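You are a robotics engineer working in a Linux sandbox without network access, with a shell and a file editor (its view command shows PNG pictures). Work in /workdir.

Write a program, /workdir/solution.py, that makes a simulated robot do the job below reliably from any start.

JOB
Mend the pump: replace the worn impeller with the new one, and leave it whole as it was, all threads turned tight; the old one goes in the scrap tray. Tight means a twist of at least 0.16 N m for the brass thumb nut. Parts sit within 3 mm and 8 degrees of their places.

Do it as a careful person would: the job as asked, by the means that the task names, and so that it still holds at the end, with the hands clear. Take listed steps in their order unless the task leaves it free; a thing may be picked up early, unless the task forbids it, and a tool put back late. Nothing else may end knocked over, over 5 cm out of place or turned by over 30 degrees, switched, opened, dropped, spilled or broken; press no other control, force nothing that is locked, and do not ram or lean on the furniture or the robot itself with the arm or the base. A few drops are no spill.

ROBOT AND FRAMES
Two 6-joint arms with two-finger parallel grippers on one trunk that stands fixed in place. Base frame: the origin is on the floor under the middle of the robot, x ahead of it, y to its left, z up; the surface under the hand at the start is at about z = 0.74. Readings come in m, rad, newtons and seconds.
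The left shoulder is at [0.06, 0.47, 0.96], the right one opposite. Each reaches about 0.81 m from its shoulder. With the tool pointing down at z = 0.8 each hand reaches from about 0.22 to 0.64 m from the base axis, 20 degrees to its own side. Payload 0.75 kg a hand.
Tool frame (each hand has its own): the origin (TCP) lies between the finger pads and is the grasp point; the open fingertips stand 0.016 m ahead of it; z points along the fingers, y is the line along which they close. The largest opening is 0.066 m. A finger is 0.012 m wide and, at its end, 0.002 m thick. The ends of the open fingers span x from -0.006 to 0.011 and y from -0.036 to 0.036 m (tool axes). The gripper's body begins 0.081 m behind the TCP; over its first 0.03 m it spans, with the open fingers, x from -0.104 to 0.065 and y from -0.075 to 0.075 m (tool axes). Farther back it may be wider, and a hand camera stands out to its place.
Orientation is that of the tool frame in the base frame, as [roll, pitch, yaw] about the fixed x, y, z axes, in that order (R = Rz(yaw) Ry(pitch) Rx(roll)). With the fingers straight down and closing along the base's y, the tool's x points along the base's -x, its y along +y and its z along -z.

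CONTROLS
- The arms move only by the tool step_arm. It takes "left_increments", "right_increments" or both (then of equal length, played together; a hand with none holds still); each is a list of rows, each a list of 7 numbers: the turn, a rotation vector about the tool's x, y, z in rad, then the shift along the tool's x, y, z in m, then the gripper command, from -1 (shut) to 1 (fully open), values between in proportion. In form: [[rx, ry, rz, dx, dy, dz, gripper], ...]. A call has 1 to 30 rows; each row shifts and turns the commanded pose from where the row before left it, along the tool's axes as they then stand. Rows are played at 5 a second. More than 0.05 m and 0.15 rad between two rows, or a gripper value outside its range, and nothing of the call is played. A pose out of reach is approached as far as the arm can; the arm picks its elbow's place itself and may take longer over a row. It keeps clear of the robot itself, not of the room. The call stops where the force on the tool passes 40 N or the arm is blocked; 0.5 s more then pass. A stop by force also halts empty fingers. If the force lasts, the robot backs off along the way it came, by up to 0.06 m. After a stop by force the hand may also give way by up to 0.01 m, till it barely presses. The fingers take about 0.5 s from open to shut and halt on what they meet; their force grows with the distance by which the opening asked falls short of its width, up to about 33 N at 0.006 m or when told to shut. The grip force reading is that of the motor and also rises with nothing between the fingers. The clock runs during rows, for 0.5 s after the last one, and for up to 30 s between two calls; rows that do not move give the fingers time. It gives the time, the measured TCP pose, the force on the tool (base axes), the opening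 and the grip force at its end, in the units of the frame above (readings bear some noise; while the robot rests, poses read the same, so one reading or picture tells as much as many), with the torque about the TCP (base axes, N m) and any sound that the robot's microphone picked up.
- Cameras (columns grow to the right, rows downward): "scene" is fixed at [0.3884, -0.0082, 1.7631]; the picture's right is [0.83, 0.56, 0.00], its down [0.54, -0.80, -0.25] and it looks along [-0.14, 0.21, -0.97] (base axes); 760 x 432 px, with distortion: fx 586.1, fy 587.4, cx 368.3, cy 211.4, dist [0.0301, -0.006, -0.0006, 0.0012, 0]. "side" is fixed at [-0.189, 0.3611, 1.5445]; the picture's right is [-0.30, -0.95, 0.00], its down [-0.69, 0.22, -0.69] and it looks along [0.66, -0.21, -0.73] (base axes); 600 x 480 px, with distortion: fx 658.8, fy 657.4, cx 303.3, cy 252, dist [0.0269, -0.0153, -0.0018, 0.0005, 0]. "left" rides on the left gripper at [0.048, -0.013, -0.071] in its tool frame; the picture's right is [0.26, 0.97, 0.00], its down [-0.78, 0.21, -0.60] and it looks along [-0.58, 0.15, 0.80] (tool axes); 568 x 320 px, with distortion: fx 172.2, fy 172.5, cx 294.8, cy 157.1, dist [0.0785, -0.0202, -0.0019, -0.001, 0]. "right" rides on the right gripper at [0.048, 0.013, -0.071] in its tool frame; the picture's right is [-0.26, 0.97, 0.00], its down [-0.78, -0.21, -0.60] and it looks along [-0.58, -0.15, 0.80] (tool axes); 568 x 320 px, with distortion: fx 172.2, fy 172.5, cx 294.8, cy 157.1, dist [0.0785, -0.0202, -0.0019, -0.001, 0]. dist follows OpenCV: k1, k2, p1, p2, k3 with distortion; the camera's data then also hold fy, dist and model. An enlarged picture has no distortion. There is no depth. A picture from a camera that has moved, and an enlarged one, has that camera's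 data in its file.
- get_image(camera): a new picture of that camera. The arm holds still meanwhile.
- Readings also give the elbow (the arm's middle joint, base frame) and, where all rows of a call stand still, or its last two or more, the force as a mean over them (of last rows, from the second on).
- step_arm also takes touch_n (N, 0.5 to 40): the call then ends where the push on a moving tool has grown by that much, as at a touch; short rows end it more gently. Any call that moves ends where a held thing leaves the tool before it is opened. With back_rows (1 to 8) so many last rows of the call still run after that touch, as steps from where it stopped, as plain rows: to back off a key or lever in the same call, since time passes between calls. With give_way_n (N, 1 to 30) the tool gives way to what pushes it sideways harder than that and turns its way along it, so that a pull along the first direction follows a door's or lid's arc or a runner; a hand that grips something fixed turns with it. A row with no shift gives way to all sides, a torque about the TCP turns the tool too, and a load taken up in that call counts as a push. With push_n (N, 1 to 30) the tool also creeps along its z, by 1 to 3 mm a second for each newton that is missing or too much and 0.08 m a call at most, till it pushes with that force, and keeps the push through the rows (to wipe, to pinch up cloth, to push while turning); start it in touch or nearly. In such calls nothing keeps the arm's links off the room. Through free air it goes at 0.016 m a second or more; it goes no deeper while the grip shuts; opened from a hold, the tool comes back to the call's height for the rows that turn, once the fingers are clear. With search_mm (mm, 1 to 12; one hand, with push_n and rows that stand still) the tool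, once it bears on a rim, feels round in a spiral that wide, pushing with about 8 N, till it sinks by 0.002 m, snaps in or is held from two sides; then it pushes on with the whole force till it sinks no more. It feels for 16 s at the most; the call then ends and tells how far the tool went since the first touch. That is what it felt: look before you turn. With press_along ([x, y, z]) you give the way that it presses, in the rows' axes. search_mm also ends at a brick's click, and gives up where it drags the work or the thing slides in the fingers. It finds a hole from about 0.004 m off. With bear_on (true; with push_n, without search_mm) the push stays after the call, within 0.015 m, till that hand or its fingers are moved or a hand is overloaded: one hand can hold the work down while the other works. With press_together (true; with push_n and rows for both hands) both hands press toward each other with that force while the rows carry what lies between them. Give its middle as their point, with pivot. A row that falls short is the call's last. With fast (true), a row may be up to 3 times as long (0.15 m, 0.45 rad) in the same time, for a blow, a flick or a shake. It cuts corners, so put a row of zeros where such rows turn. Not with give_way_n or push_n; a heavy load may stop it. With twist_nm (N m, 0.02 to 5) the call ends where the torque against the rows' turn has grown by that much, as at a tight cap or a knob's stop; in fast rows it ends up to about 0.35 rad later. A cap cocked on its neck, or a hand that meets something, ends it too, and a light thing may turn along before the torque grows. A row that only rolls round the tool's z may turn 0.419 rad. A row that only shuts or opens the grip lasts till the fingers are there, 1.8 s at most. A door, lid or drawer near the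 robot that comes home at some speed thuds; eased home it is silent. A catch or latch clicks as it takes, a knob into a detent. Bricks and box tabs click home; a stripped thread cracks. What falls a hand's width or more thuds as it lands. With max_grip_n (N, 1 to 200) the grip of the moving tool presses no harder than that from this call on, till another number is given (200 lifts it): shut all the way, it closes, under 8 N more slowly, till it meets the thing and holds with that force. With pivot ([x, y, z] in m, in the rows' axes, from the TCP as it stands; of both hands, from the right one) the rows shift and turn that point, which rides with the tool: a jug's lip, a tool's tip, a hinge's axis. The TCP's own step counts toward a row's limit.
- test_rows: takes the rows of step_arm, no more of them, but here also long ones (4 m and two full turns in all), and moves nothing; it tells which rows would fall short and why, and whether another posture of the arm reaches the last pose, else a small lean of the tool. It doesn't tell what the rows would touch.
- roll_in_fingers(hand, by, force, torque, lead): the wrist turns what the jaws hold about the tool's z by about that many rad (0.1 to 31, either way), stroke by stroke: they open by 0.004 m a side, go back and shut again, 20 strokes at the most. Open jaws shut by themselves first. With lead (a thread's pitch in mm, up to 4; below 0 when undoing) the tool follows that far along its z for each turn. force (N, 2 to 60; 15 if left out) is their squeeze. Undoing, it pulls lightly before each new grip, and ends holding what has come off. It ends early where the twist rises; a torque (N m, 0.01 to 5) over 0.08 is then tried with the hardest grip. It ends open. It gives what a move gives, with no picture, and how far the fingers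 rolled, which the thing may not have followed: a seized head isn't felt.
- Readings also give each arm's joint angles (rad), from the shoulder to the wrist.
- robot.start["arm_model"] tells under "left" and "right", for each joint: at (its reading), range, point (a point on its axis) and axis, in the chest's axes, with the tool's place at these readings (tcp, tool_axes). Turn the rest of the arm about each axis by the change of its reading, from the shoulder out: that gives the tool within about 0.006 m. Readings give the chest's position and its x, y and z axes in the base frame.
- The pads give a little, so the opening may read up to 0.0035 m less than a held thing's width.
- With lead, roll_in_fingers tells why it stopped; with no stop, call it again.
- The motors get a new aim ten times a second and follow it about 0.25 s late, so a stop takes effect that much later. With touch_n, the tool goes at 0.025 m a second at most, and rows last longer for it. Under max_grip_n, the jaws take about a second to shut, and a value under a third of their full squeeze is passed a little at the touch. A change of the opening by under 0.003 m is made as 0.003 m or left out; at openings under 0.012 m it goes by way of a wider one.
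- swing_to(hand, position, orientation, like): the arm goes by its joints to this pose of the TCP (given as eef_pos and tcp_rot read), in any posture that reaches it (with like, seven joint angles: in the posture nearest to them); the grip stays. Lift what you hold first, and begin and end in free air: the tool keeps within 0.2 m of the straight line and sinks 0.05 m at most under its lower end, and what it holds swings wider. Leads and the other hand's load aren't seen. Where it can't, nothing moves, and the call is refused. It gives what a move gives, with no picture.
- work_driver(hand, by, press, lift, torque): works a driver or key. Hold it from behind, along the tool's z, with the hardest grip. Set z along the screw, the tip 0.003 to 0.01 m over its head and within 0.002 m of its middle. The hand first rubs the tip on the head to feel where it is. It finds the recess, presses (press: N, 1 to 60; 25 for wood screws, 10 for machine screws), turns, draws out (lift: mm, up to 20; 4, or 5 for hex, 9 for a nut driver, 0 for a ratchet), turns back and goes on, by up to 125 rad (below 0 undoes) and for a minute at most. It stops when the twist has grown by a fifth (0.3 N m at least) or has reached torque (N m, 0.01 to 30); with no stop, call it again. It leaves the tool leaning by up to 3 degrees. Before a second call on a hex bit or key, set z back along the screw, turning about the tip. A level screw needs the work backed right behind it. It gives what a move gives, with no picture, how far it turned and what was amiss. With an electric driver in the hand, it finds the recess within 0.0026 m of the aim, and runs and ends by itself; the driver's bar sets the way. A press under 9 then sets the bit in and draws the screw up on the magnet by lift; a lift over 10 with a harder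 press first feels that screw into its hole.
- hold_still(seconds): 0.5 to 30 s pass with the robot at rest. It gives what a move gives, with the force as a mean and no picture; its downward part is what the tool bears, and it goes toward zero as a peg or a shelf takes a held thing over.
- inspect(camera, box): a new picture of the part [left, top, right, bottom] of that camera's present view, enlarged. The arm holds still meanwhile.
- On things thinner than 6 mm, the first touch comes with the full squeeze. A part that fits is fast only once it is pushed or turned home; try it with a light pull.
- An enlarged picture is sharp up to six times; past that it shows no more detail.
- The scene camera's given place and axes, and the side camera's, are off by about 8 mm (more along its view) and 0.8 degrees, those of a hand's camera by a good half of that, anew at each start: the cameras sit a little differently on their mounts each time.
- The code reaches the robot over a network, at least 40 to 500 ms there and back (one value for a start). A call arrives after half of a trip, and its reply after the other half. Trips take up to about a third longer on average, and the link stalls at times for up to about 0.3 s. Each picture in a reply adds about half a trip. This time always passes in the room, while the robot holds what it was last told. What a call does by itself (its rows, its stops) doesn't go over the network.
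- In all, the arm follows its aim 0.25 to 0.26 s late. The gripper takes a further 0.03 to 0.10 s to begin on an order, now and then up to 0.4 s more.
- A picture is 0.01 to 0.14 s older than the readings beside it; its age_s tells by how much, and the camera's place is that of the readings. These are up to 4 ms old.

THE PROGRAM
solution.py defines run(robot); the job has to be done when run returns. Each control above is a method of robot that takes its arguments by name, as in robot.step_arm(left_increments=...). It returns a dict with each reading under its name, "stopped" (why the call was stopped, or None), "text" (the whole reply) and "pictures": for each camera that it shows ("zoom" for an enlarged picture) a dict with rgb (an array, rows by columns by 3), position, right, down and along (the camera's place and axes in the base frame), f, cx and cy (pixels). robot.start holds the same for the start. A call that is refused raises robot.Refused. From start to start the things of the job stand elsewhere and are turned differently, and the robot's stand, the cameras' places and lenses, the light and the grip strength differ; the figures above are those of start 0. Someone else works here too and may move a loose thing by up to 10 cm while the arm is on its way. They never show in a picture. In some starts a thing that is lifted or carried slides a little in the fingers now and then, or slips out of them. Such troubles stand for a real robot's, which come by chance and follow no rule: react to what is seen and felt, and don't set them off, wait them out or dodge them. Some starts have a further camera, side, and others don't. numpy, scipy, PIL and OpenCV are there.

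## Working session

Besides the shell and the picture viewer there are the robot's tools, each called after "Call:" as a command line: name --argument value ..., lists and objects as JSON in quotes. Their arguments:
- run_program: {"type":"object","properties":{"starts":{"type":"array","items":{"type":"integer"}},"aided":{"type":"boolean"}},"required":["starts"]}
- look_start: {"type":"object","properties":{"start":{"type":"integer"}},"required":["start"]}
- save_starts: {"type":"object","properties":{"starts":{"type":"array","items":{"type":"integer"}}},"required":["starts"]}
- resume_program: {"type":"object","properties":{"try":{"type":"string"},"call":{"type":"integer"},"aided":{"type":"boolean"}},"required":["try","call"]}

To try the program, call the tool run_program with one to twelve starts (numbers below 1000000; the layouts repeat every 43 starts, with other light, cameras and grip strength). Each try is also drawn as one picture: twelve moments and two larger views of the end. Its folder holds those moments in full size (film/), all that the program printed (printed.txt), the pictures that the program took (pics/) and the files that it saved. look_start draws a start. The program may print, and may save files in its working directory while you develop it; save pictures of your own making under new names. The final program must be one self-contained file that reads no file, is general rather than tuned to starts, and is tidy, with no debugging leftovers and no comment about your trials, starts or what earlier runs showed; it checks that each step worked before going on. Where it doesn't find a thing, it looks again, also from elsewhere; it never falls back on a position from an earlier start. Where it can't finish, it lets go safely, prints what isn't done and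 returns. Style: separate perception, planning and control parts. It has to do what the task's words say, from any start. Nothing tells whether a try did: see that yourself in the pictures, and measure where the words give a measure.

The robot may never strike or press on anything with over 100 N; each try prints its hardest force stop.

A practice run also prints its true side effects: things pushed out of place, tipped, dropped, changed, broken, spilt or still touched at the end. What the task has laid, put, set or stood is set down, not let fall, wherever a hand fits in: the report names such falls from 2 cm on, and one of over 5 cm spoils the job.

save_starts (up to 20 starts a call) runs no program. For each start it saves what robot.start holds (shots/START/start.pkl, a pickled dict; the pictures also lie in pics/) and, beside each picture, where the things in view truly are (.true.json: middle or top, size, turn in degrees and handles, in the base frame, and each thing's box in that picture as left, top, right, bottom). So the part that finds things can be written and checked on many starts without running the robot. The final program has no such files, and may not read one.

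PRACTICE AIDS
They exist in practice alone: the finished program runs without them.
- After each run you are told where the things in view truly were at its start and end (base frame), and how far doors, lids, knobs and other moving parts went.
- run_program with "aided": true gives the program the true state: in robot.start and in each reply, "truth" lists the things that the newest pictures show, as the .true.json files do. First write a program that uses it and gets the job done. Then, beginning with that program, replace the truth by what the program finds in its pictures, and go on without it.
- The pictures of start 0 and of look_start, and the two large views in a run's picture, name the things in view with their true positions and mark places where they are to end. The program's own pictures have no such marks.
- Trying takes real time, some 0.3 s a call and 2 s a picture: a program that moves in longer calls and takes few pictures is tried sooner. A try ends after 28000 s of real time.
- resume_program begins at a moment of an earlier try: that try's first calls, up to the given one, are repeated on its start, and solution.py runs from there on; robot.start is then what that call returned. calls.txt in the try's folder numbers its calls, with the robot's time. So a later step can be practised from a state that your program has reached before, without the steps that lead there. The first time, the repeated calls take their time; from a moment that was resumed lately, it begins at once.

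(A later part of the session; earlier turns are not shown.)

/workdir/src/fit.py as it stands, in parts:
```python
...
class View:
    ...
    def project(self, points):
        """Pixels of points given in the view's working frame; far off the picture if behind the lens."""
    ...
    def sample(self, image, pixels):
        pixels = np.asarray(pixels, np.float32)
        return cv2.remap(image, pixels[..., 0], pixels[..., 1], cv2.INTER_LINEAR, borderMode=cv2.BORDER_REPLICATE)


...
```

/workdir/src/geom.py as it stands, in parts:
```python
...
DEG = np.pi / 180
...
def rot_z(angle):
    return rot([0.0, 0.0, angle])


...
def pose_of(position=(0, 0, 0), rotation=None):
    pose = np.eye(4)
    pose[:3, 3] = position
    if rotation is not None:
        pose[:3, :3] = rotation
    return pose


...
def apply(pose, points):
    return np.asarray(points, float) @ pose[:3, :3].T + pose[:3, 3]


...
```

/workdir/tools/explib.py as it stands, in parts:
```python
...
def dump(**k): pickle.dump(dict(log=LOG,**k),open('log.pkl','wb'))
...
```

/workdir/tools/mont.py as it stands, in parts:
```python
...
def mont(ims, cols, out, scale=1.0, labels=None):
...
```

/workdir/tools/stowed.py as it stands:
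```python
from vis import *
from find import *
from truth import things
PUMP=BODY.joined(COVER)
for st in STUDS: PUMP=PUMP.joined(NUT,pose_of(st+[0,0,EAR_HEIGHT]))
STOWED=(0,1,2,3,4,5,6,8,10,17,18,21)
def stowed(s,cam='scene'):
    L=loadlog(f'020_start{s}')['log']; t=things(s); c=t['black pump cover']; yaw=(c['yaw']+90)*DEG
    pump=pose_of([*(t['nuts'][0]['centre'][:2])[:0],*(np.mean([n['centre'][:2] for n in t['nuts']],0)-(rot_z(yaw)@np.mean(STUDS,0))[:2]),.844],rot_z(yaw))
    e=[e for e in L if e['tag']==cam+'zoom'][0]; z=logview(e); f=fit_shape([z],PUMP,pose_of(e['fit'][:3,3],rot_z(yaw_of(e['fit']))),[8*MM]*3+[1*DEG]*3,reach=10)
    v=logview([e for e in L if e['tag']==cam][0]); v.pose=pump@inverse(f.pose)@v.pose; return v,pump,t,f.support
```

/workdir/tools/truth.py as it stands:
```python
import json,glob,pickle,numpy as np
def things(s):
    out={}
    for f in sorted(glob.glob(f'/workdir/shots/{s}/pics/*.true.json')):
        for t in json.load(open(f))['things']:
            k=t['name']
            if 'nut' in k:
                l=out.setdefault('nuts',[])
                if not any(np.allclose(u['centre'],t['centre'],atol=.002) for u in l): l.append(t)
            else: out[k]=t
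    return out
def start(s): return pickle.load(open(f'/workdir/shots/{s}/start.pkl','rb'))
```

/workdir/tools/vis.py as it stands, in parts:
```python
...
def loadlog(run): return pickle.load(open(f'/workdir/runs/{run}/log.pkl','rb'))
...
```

```bash
cd /workdir; cat tmp/ins.py; echo ------; cat tmp/e9.py; echo -----; cat tmp/e11.py; echo -----; cat tmp/e12.py
```

```text
def look_fit(a,shape,guess,doubt,others=(),r=.04,c=(0,0,.015),reach=16,tag='fit',turns=None):
    v=a.look(ball(apply(guess,c),r)); T=a.calibration.tool(v.joints); oth=[(finger_shape(a.opening),T,1*MM)]+list(others)
    if turns is not None: sc,guess=search(v,shape,guess,.008,.0015,turns,oth)[0]
    f=fit_shape([v],shape,guess,doubt,oth,reach=reach); keep(v,tag,fit=f.pose,tool=T,w=a.opening)
    say(tag,'support',round(f.support,2),f.count,tw(guess,f.pose),'sd',(np.sqrt(np.diag(np.linalg.inv(f.information)))*[1e3,1e3,1e3,57,57,57]).round(2)); return f,T
LEVEL=[3*MM]*3+[.5*DEG,.5*DEG,5*DEG]
def pick(a,shape,P,tip,opening,yaw,r=.04,turns=None):
    p=P[:3,3]; T=grasp_pose(p+[0,0,tip],yaw); go(a,pose_of([*T[:2,3],.98],T[:3,:3])); a.grip(.066); a.move(shifted(T,[0,0,.05]))
    f,_=look_fit(a,shape,P,LEVEL,r=r,turns=turns,tag='top'); P=f.pose; a.grip(opening)
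    T=grasp_pose(P[:3,3]+[0,0,tip],yaw); come_down(a,T); f,_=look_fit(a,shape,P,LEVEL,r=r,tag='pre'); say('  grasp miss',tw(grasp_pose(f.pose[:3,3]+[0,0,tip],yaw),a.pose))
    a.grip(0,60); state(a,'gripped'); G=inverse(a.pose)@f.pose; G[1,3]=0
    a.move(shifted(a.pose,[0,0,.03]),.01); f,T=look_fit(a,shape,a.pose@G,[2*MM]*3+[3*DEG]*3,r=r,tag='held'); G=inverse(T)@f.pose; say('  G',tw(pose_of(rotation=np.diag([-1.,1,-1])),G))
    a.move(pose_of([*a.pose[:2,3],.98],a.pose[:3,:3])); return G
def align(a,shape,G,base,pump,goal,r,tol=.4*MM):
    """goal: part pose in pump frame"""
    for i in range(3):
        a.settle(pump@goal@inverse(G),tol,.8*MM); relax(a)
        f,T=look_fit(a,shape,a.pose@G,[1*MM]*3+[2*DEG]*3,r=r,tag='held',reach=8); G=inverse(T)@f.pose
        g,T=look_fit(a,base,pump,[1*MM]*3+[.3*DEG]*3,[(shape,a.pose@G,1*MM)],r=.07,c=(0,0,0),tag='base',reach=8); pump=g.pose
        e=tw(pump@goal,T@G); say('  align',e)
        if np.hypot(*e[:2])<.45 and np.abs(e[3:]).max()<.8: break
    return G,pump
def sink(a,G,pump,goal,z0,z1,step=.002):
    for z in np.arange(z0-step,z1-.0041,-step):
        a.move(shifted(pump@goal,[0,0,z-goal[2,3]])@inverse(G),free=False); e=tw(pump@goal,a.pose@G); F=a.reply['left_ft_force']
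        say('  sink aim %.1f'%(z*1e3),'z %.1f'%((inverse(pump)@a.pose@G)[2,3]*1e3),e[[0,1,3,4,5]],F,a.reply['left_torque'],a.opening,a.reply['stopped'] or '')
        if F[2]>14: break
------
def main(robot):
    a=revive(robot); pump=pose_of([.379,.1,.844]); c=pump[:3,3]; h=head(a,c)
    n=pose_of([.43,.262,.74]); y=head(a,n[:3,3])
    G=pick(a,IMPELLER,n,.017,.028,y,turns=np.arange(0,90,5)*DEG)
    k=np.round((yaw_of(pose_of(rotation=down(h))@G))/(np.pi/2)); goal=pose_of([0,0,.026],rot_z(k*np.pi/2))
    go(a,shifted(pump@goal@inverse(G),[0,0,.09])); a.move(shifted(pump@goal@inverse(G),[0,0,.015]))
    G,pump1=align(a,IMPELLER,G,BODY.joined(SEAT).joined(SHAFT),pump,goal,.04)
    sink(a,G,pump1,goal,.026,.003); look_fit(a,IMPELLER,a.pose@G,[1*MM]*3+[2*DEG]*3,tag='in')
    relax(a); a.grip(.03); a.move(shifted(a.pose,[0,0,.03]),.01); a.grip(.066); f,T=look_fit(a,IMPELLER,shifted(pump@goal,[0,0,-.023]),LEVEL,tag='after'); tt(a)
    a.move(shifted(a.pose,[0,0,.08]))
    n=pose_of([.398,.414,.74],rot_z(41*DEG)); y=h+41*DEG
    G=pick(a,COVER,n,.040,.044,y,r=.07)
    goal=pose_of([0,0,.022])
    go(a,shifted(pump@goal@inverse(G),[0,0,.07])); a.move(shifted(pump@goal@inverse(G),[0,0,.015]))
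    G,pump1=align(a,COVER,G,BODY.joined(SEAT),pump,goal,.07)
    sink(a,G,pump1,goal,.022,.000); look_fit(a,COVER,a.pose@G,[1*MM]*3+[2*DEG]*3,tag='in',r=.07)
    relax(a); a.grip(.044); a.move(shifted(a.pose,[0,0,.03]),.01); a.grip(.066); f,T=look_fit(a,COVER,pump,LEVEL,tag='after',r=.07); tt(a)
    a.move(shifted(a.pose,[0,0,.03]))
    store(a)
-----
def Tt(a): return -a.pose[:3,2]@np.array(a.reply[a.side+'_torque'])
def main(robot):
    a=revive(robot); pump=pose_of([.379,.1,.844]); c=pump[:3,3]; base=BODY.joined(COVER).joined(SEAT)
    a.move(shifted(a.pose,[0,0,.02]))
    for k,(p,st) in enumerate((((.269,.277,.74),1),((.271,.339,.74),0),((.271,.397,.74),2))):
        n=pose_of(p); G=pick(a,NUT,n,.022,.034,head(a,n[:3,3]),r=.03); G=pose_of(G[:3,3],rot(np.cross([0,0,-1],G[:3,2]))@np.diag([-1.,1,-1]))
        top=apply(pump,STUDS[st]); h=head(a,top); y=h+2.75
        goal=pose_of(STUDS[st]+[0,0,.022],rot_z(y))
        go(a,shifted(pump@goal@inverse(G),[0,0,.07])); a.move(shifted(pump@goal@inverse(G),[0,0,.015]))
        G,pump1=align(a,NUT,G,base,pump,goal,.03)
        sink(a,G,pump1,goal,.022,.012); f,T=look_fit(a,NUT,a.pose@G,[1*MM]*3+[2*DEG]*3,tag='in',r=.03); say('nut at',tw(pump1@pose_of(STUDS[st]),f.pose),nut_truth(a,top))
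        centre=apply(pump1,STUDS[st]); S=315*DEG; relax(a)
        T=grasp_pose(centre+[0,0,(inverse(pump1)@f.pose)[2,3]+.022],y)
        for i in range(9):
            if i: a.grip(0,60)
            w=a.opening; P=a.pose; N=int(np.ceil(S/.135))
            stop=a.follow([a.calibration.joints(about(P,centre,-S*(j+1)/N,-.0011*(j+1)/N)) for j in range(N)],free=False,twist_nm=.15)
            state(a,'stroke %d w0 %.1f turned %.0f Tt %.2f'%(i,w*1e3,(yaw_of(P@inverse(a.pose))%(2*np.pi))/DEG,Tt(a))); say('     ',nut_truth(a,top))
            if stop:
                extra(a); a.planned=a.pose
                for j in range(6):
                    turn_about(a,centre,-.05); state(a,'step Tt %.2f'%Tt(a)); say('     ',nut_truth(a,top))
                    if Tt(a)>.33: break
                break
            relax(a); a.grip(.032); T=shifted(T,[0,0,-.0011]); arc(a,about(T,centre,-S),centre,S); a.settle(T,.8*MM); relax(a)
        relax(a); a.grip(.032); a.move(shifted(a.pose,[0,0,.03]),.01); a.move(shifted(a.pose,[0,0,.05])); tt(a)
        base=base.joined(NUT,pose_of(STUDS[st]+[0,0,EAR_HEIGHT]))
    store(a)
-----
import time
def stow(a):
    s=a.chain.signs[0]; h=s*25*DEG
    a.follow(a.sweep_to(a.chain.inverse(pose_of(a.chain.shoulder+polar(.22,h,.10),down(h)))))
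def main(robot):
    L,R=Arm(robot,'left'),Arm(robot,'right'); stow(L); stow(R); state(L); state(R)
    for cam in ('scene','side'):
        if cam not in robot.start['pictures']: continue
        lens=View(robot.start['pictures'][cam]); r=robot.get_image(camera=cam); v=View(r['pictures'][cam]); keep(v,cam,truth=r['truth'])
        t0=time.process_time(); C=search(v,PUMP,pose_of([.38,0,.844]),.42,.008,np.arange(-90,91,15)*DEG,keep=3); say(cam,'search',round(time.process_time()-t0,1),[(round(s,2),P[:2,3].round(3),round(yaw_of(P)/DEG)) for s,P in C])
        P=C[0][1]; z=take_view(robot,cam,lens,ball(P[:3,3]-[0,0,.02],.11))
        s,P=search(z,PUMP,P,.012,.002,np.arange(-12,13,3)*DEG)[0]
        f=fit_shape([z],PUMP,P,[8*MM]*3+[1*DEG,1*DEG,3*DEG],reach=8); keep(z,cam+'zoom',fit=f.pose,support=f.support,info=f.information)
        say('  zoom',round(s,2),'support',round(f.support,2),f.pose[:3,3].round(4),(rot_vector(f.pose[:3,:3])/DEG).round(2),(np.sqrt(np.diag(np.linalg.inv(f.information)))*[1e3,1e3,1e3,57,57,57]).round(2))
    for a in (L,R): keep(a.look(),a.side)
```

View /workdir/start0/pics/000_side.png

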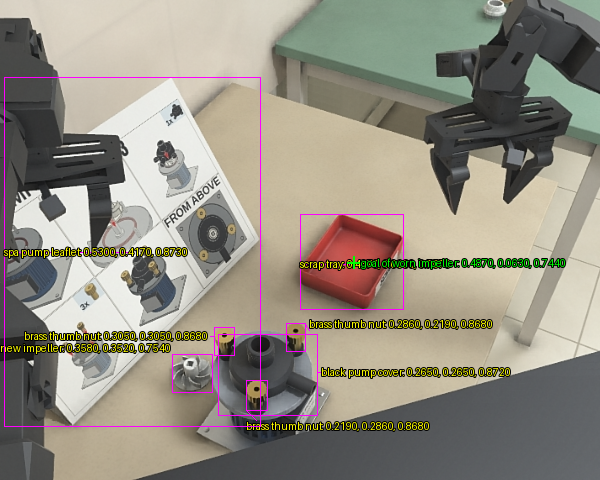

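```bash
cd /workdir; cat > tmp/l1.py <<'E'
import sys; sys.path[:0]=['/workdir/src','/workdir/tools']
from truth import *
for s in range(43):
    t=things(s); st=start(s)
    g=lambda k:(t[k]['centre'][:2] if k in t else None)
    print(s,'pump',g('worn impeller') or g('black pump cover'),'new',g('new impeller'),'tray',g('scrap tray'),t.get('scrap tray',{}).get('yaw'),'leaf',g('spa pump leaflet'),t.get('spa pump leaflet',{}).get('yaw'),'side' in st['pictures'])
E
python tmp/l1.py; cat > tmp/l2.py <<'E'
import sys; sys.path[:0]=['/workdir/src','/workdir/tools']
from stowed import *
ims=[];
for s in STOWED:
    L=loadlog(f'020_start{s}')['log']; ims.append([e for e in L if e['tag']=='scene'][0]['rgb'][:,:,::-1])
mont(ims,3,'/workdir/tmp/m.png',0.75,list(STOWED))
E
python tmp/l2.py
```

```text
0 pump [0.268, 0.268] new [0.358, 0.352] tray [0.487, 0.063] -45.0 leaf [0.53, 0.417] -51.0 True
1 pump [0.379, 0.15] new [0.533, 0.181] tray [0.389, -0.15] -90.0 leaf None None True
2 pump [0.429, 0.1] new [0.493, -0.055] tray [0.439, -0.2] -90.0 leaf [0.623, 0.225] -87.0 True
3 pump [0.379, -0.05] new [0.591, 0.139] tray [0.389, -0.35] -90.0 leaf [0.695, -0.163] -101.0 True
4 pump [0.379, 0.0] new [0.28, 0.141] tray [0.389, -0.3] -90.0 leaf [0.704, -0.12] -93.0 True
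5 pump [0.429, 0.0] new [0.455, 0.153] tray [0.439, -0.3] -90.0 leaf None None True
6 pump [0.429, 0.1] new [0.547, 0.23] tray [0.439, -0.2] -90.0 leaf None None True
7 pump [0.379, 0.1] new [0.43, 0.262] tray [0.389, -0.2] -90.0 leaf None None True
8 pump [0.379, 0.15] new [0.523, 0.222] tray [0.389, -0.15] -90.0 leaf None None True
9 pump [0.379, 0.0] new [0.435, 0.16] tray [0.389, -0.3] -90.0 leaf None None True
10 pump [0.374, -0.05] new [0.568, 0.191] tray [0.389, -0.35] -90.0 leaf [0.584, -0.173] -94.0 True
11 pump [0.379, 0.0] new [0.464, 0.134] tray [0.389, -0.3] -90.0 leaf None None True
12 pump [0.379, 0.05] new [0.428, 0.276] tray [0.389, -0.25] -90.0 leaf [0.593, 0.114] -91.0 True
13 pump [0.429, 0.15] new [0.523, 0.397] tray [0.439, -0.15] -90.0 leaf None None True
14 pump [0.429, 0.05] new [0.437, 0.325] tray [0.439, -0.25] -90.0 leaf None None True
15 pump [0.379, 0.05] new [0.398, 0.283] tray [0.389, -0.25] -90.0 leaf [0.645, -0.016] -82.0 True
16 pump [0.379, 0.0] new [0.37, 0.143] tray [0.389, -0.3] -90.0 leaf None None True
17 pump [0.379, -0.05] new [0.408, -0.185] tray [0.389, -0.35] -90.0 leaf None None True
18 pump [0.379, -0.05] new [0.261, 0.086] tray [0.389, -0.35] -90.0 leaf [0.592, -0.006] -90.0 True
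19 pump [0.379, 0.05] new [0.442, 0.196] tray [0.389, -0.25] -90.0 leaf [0.685, -0.074] -87.0 True
20 pump [0.379, 0.1] new [0.395, 0.257] tray [0.389, -0.2] -90.0 leaf [0.572, 0.062] -88.0 True
21 pump [0.379, 0.0] new [0.229, 0.04] tray [0.389, -0.3] -90.0 leaf [0.63, 0.056] -85.0 True
22 pump [0.429, 0.05] new [0.403, 0.233] tray [0.439, -0.25] -90.0 leaf [0.66, 0.041] -81.0 True
23 pump [0.379, -0.05] new [0.45, 0.107] tray [0.389, -0.35] -90.0 leaf [0.677, -0.094] -77.0 True
24 pump [0.379, 0.15] new [0.498, 0.22] tray [0.389, -0.15] -90.0 leaf None None True
25 pump [0.379, 0.15] new [0.514, 0.254] tray [0.389, -0.15] -90.0 leaf None None True
26 pump [0.429, 0.05] new [0.594, 0.303] tray [0.439, -0.25] -90.0 leaf [0.704, 0.029] -93.0 True
27 pump [0.429, 0.0] new [0.397, 0.152] tray [0.439, -0.3] -90.0 leaf None None True
28 pump [0.379, 0.1] new [0.245, 0.108] tray [0.389, -0.2] -90.0 leaf [0.645, 0.177] -108.0 True
29 pump [0.379, -0.05] new [0.261, -0.04] tray [0.389, -0.35] -90.0 leaf None None True
30 pump [0.379, 0.1] new [0.406, 0.308] tray [0.389, -0.2] -90.0 leaf [0.693, 0.097] -93.0 True
31 pump [0.479, 0.15] new [0.529, 0.446] tray [0.489, -0.15] -90.0 leaf None None True
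32 pump [0.379, 0.05] new [0.513, 0.229] tray [0.389, -0.25] -90.0 leaf [0.595, -0.048] -85.0 True
33 pump [0.429, 0.1] new [0.337, 0.259] tray [0.439, -0.2] -90.0 leaf [0.654, 0.168] -100.0 True
34 pump [0.379, 0.0] new [0.349, 0.167] tray [0.389, -0.3] -90.0 leaf None None True
35 pump [0.379, 0.15] new [0.447, 0.262] tray [0.389, -0.15] -90.0 leaf None None True
36 pump [0.429, 0.1] new [0.55, 0.228] tray [0.439, -0.2] -90.0 leaf None None True
37 pump [0.429, 0.1] new [0.538, 0.25] tray [0.439, -0.2] -90.0 leaf None None True
38 pump [0.379, 0.05] new [0.353, 0.224] tray [0.389, -0.25] -90.0 leaf None None True
39 pump [0.379, 0.05] new [0.351, 0.183] tray [0.389, -0.25] -90.0 leaf [0.687, -0.033] -75.0 True
40 pump [0.379, 0.1] new [0.315, 0.25] tray [0.389, -0.2] -90.0 leaf [0.586, -0.022] -93.0 True
41 pump [0.429, 0.05] new [0.495, 0.218] tray [0.439, -0.25] -90.0 leaf None None True
42 pump [0.379, 0.1] new [0.361, 0.266] tray [0.389, -0.2] -90.0 leaf [0.6, 0.034] -93.0 True
```

View /workdir/tmp/m.png

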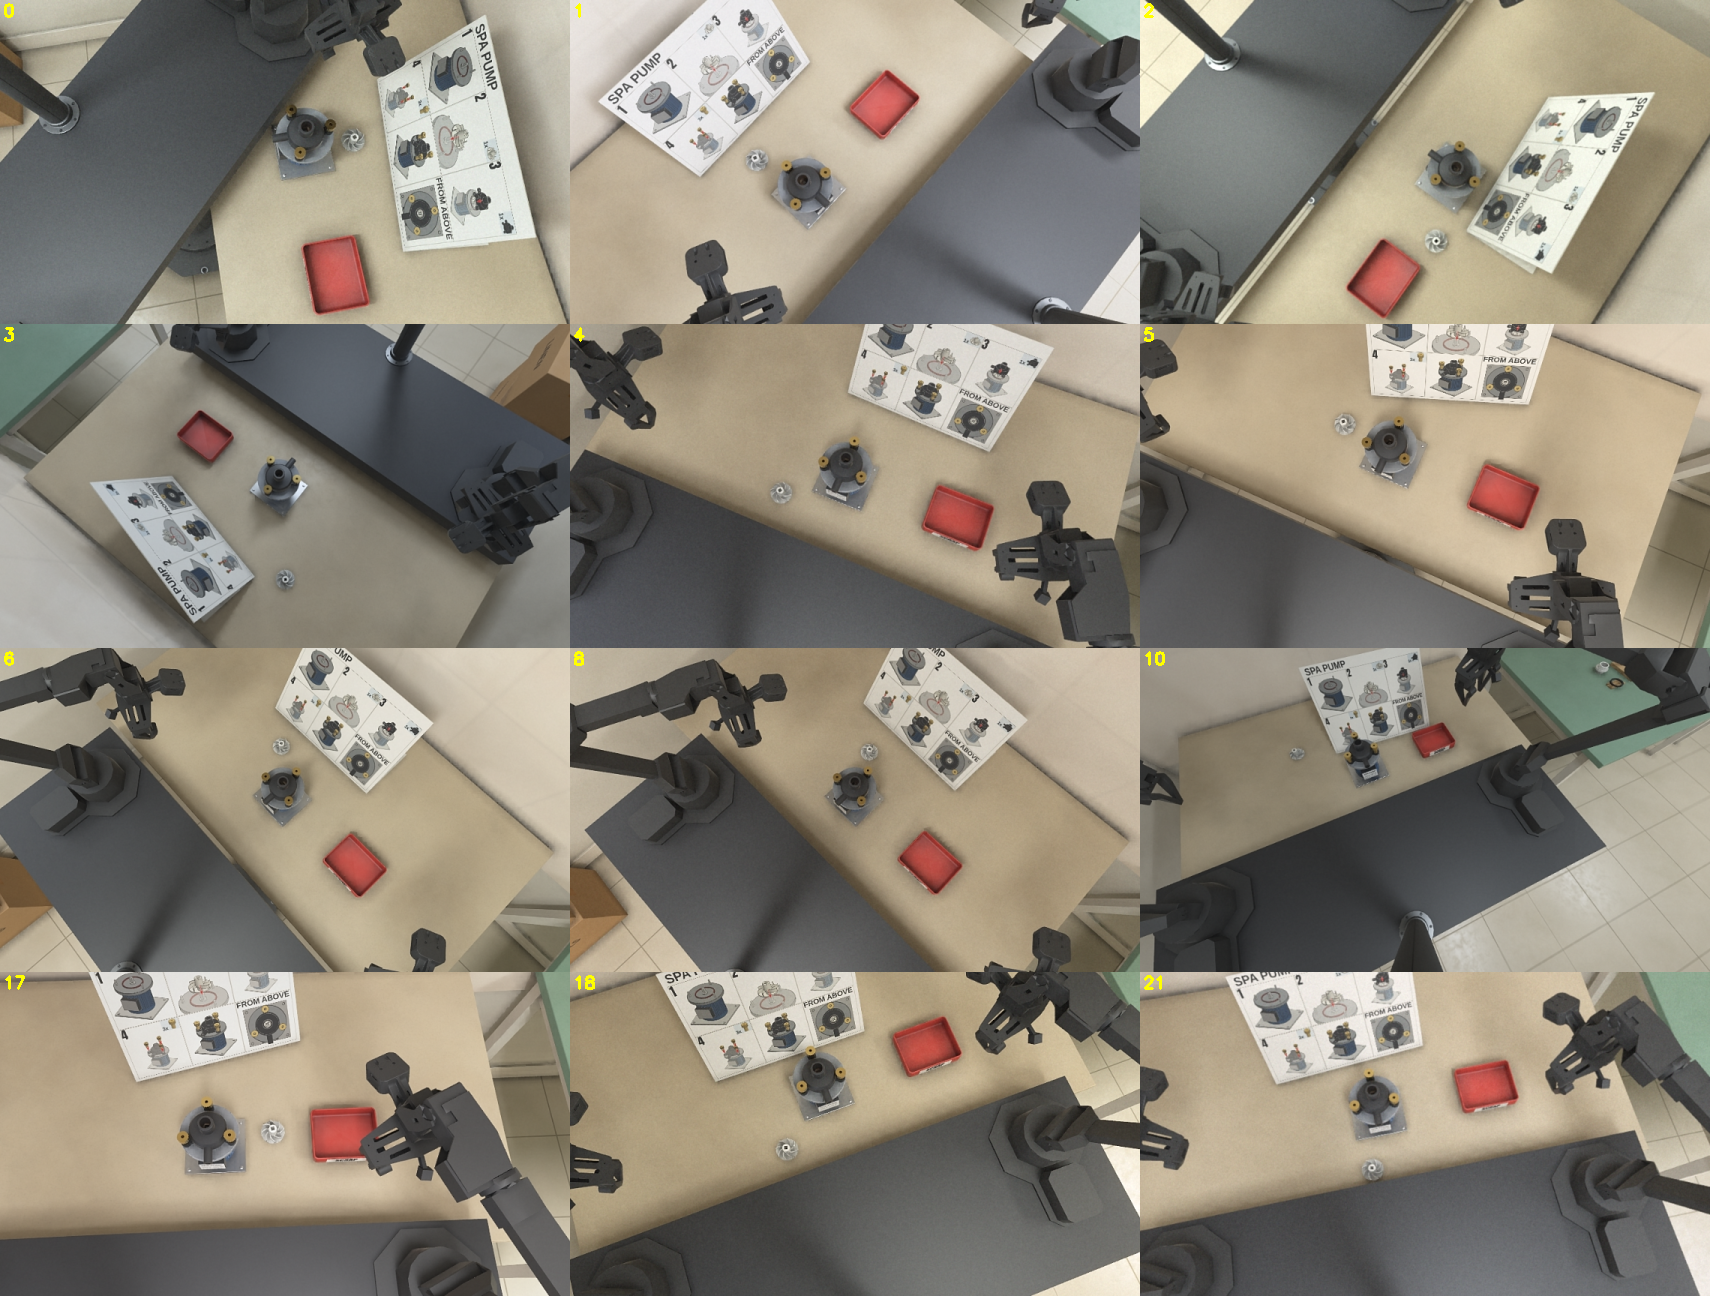

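```bash
cd /workdir; cat > tmp/l3.py <<'E'
import sys; sys.path[:0]=['/workdir/src','/workdir/tools']
from stowed import *
import pickle
D={}
for s in STOWED:
    v,pump,t,sup=stowed(s); L=loadlog(f'020_start{s}')['log']; tr=[e for e in L if e['tag']=='scene'][0]['truth']
    lf=[x for x in tr if 'leaflet' in x['name']]; print(s,round(sup,2),lf[0] if lf else None)
    D[s]=(v,pump,t,lf[0] if lf else None)
pickle.dump(D,open('tmp/stowed.pkl','wb'))
E
python tmp/l3.py; cat tmp/g14.py; cat runs/020_start5/printed.txt | head; ls runs/020_start5
```

```text
0 0.78 {'name': 'spa pump leaflet', 'centre': [0.53, 0.417, 0.873], 'size': [0.42, 0.193, 0.265], 'yaw': -51.0, 'tilt': 0, 'foot_top_z': [0.74, 1.005]}
1 0.75 None
2 0.73 None
3 0.79 None
4 0.76 None
5 0.76 None
6 0.76 None
8 0.76 None
10 0.79 {'name': 'spa pump leaflet', 'centre': [0.584, -0.173, 0.873], 'size': [0.42, 0.193, 0.265], 'yaw': -94.0, 'tilt': 0, 'foot_top_z': [0.74, 1.005]}
17 0.76 None
18 0.76 None
21 0.75 None
import sys; sys.path.insert(0,'tools')
from stowed import *
from bundle import *
def make(d,arg):
    d={k:v*MM for k,v in d.items()}; S=Shape(); S.STEP=5*MM
    a,b=np.array([-.0965,0,.002]),np.array([d['xt'],0,d['zt']]); y=np.array([0,d['w'],0])
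    S.polygon(np.array([a-y,a+y,b+y,b-y]))
    for k in ('m',): S.line(a+(b-a)*d[k]/.28-y*.95,a+(b-a)*d[k]/.28+y*.95)
    for s in (-1,1): S.line(a+(b-a)*.03+[0,s*d['c'],0],a+(b-a)*.87+[0,s*d['c'],0])
    return S
G=[]
for s in (0,2,3,4,10,18,21):
    v,pump,t,sup=stowed(s); l=t['spa pump leaflet']; P=pose_of([*l['centre'][:2],.74],rot_z((l['yaw']+90)*DEG)); G.append(dict(views=[(v,0)],pose=P,prior=P,doubt=[.003,.003,.001,.003,.003,.01],others=[(PUMP,pump,2*MM)]))
dims=bundle(G,make,dict(xt=0,zt=265,w=210,m=126,c=67),['xt','zt','w','m','c'],reach0=14,iters=10)
for g in G: print((twist_between(g['prior'],g['pose'])*[1e3,1e3,1e3,57,57,57]).round(1))
ims=[]
for s in (0,2,3,10,17,21):
    v,pump,t,sup=stowed(s); l=t['scrap tray']; P=pose_of([*l['centre'][:2],.74],rot_z((l['yaw']+90)*DEG)); ims.append(rectify(v,P,.035,.09,.0005)[:,:,:])
mont(ims,3,'tmp/a.png')
calls.txt
film
film.png
log.pkl
log.txt
pics
printed.txt
solution.py
```

```bash
cd /workdir; cat > tmp/l4.py <<'E'
import sys; sys.path[:0]=['/workdir/src','/workdir/tools']
from stowed import *
D=pickle.load(open('tmp/stowed.pkl','rb'))
ims=[]
for s in (0,2,3,10):
    v,pump,t,_=D[s]; l=t['spa pump leaflet']; P=pose_of([*l['centre'][:2],.74],rot_z((l['yaw']+90)*DEG))
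    a=np.array([-.0965,0,0]); u=np.array([np.cos(70*DEG),0,np.sin(70*DEG)])
    Y,U=np.meshgrid(np.arange(.24,-.24,-.0006),np.arange(.31,-.03,-.0006))
    pts=apply(P,a+U[...,None]*u+Y[...,None]*[0,1,0]); im=v.sample(v.rgb[:,:,::-1].copy(),v.project(pts))
    for y in (-.21,-.07,.07,.21): im[::5,int((.24-y)/.0006)]=(0,0,255)
    for uu in (0,.1,.2,.282): im[int((.31-uu)/.0006),::5]=(0,0,255)
    ims.append(im)
mont(ims,2,'tmp/m.png')
E
python tmp/l4.py
```

```text
(no output)
```

View /workdir/tmp/m.png

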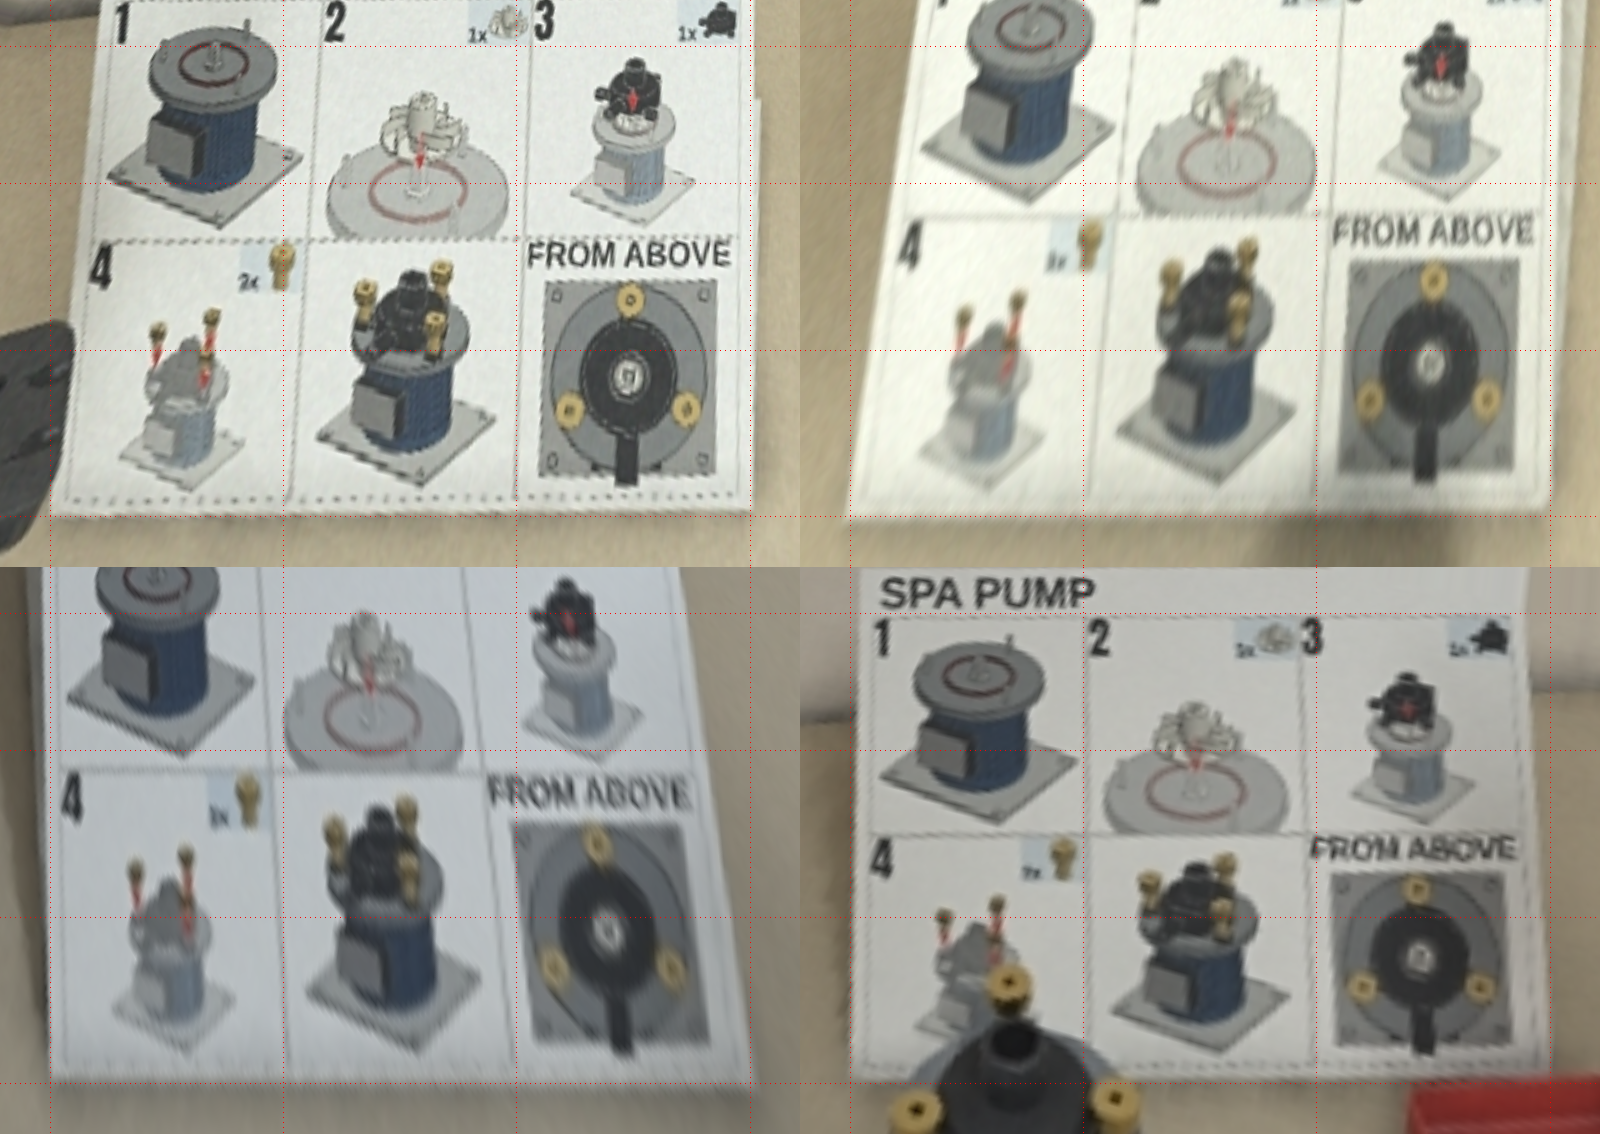

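```bash
cd /workdir; sed -i 's/70\*DEG/54*DEG/g; s/np.arange(.31,-.03,-.0006)/np.arange(.35,-.03,-.0008)/; s/np.arange(.24,-.24,-.0006)/np.arange(.24,-.24,-.0008)/; s/(.31-uu)\/.0006/(.35-uu)\/.0008/; s/(.24-y)\/.0006/(.24-y)\/.0008/; s/(0,.1,.2,.282)/(0,.1,.2,.3,.328)/' tmp/l4.py; python tmp/l4.py
```

```text
(no output)
```

View /workdir/tmp/m.png

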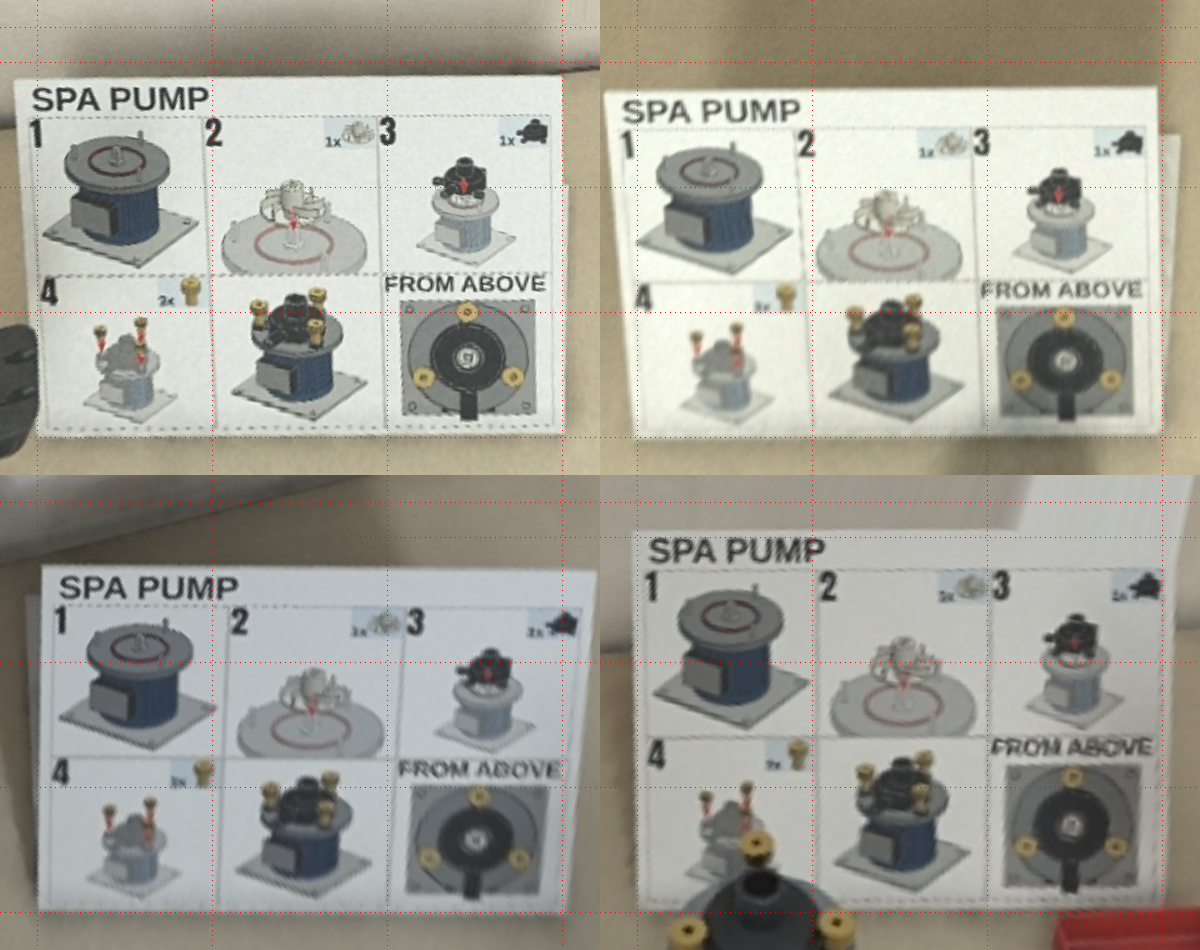

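```bash
cd /workdir; sed -i 's/54\*DEG/60*DEG/g; s/(0,.1,.2,.3,.328)/(0,.1,.2,.305)/' tmp/l4.py; python tmp/l4.py
```

```text
(no output)
```

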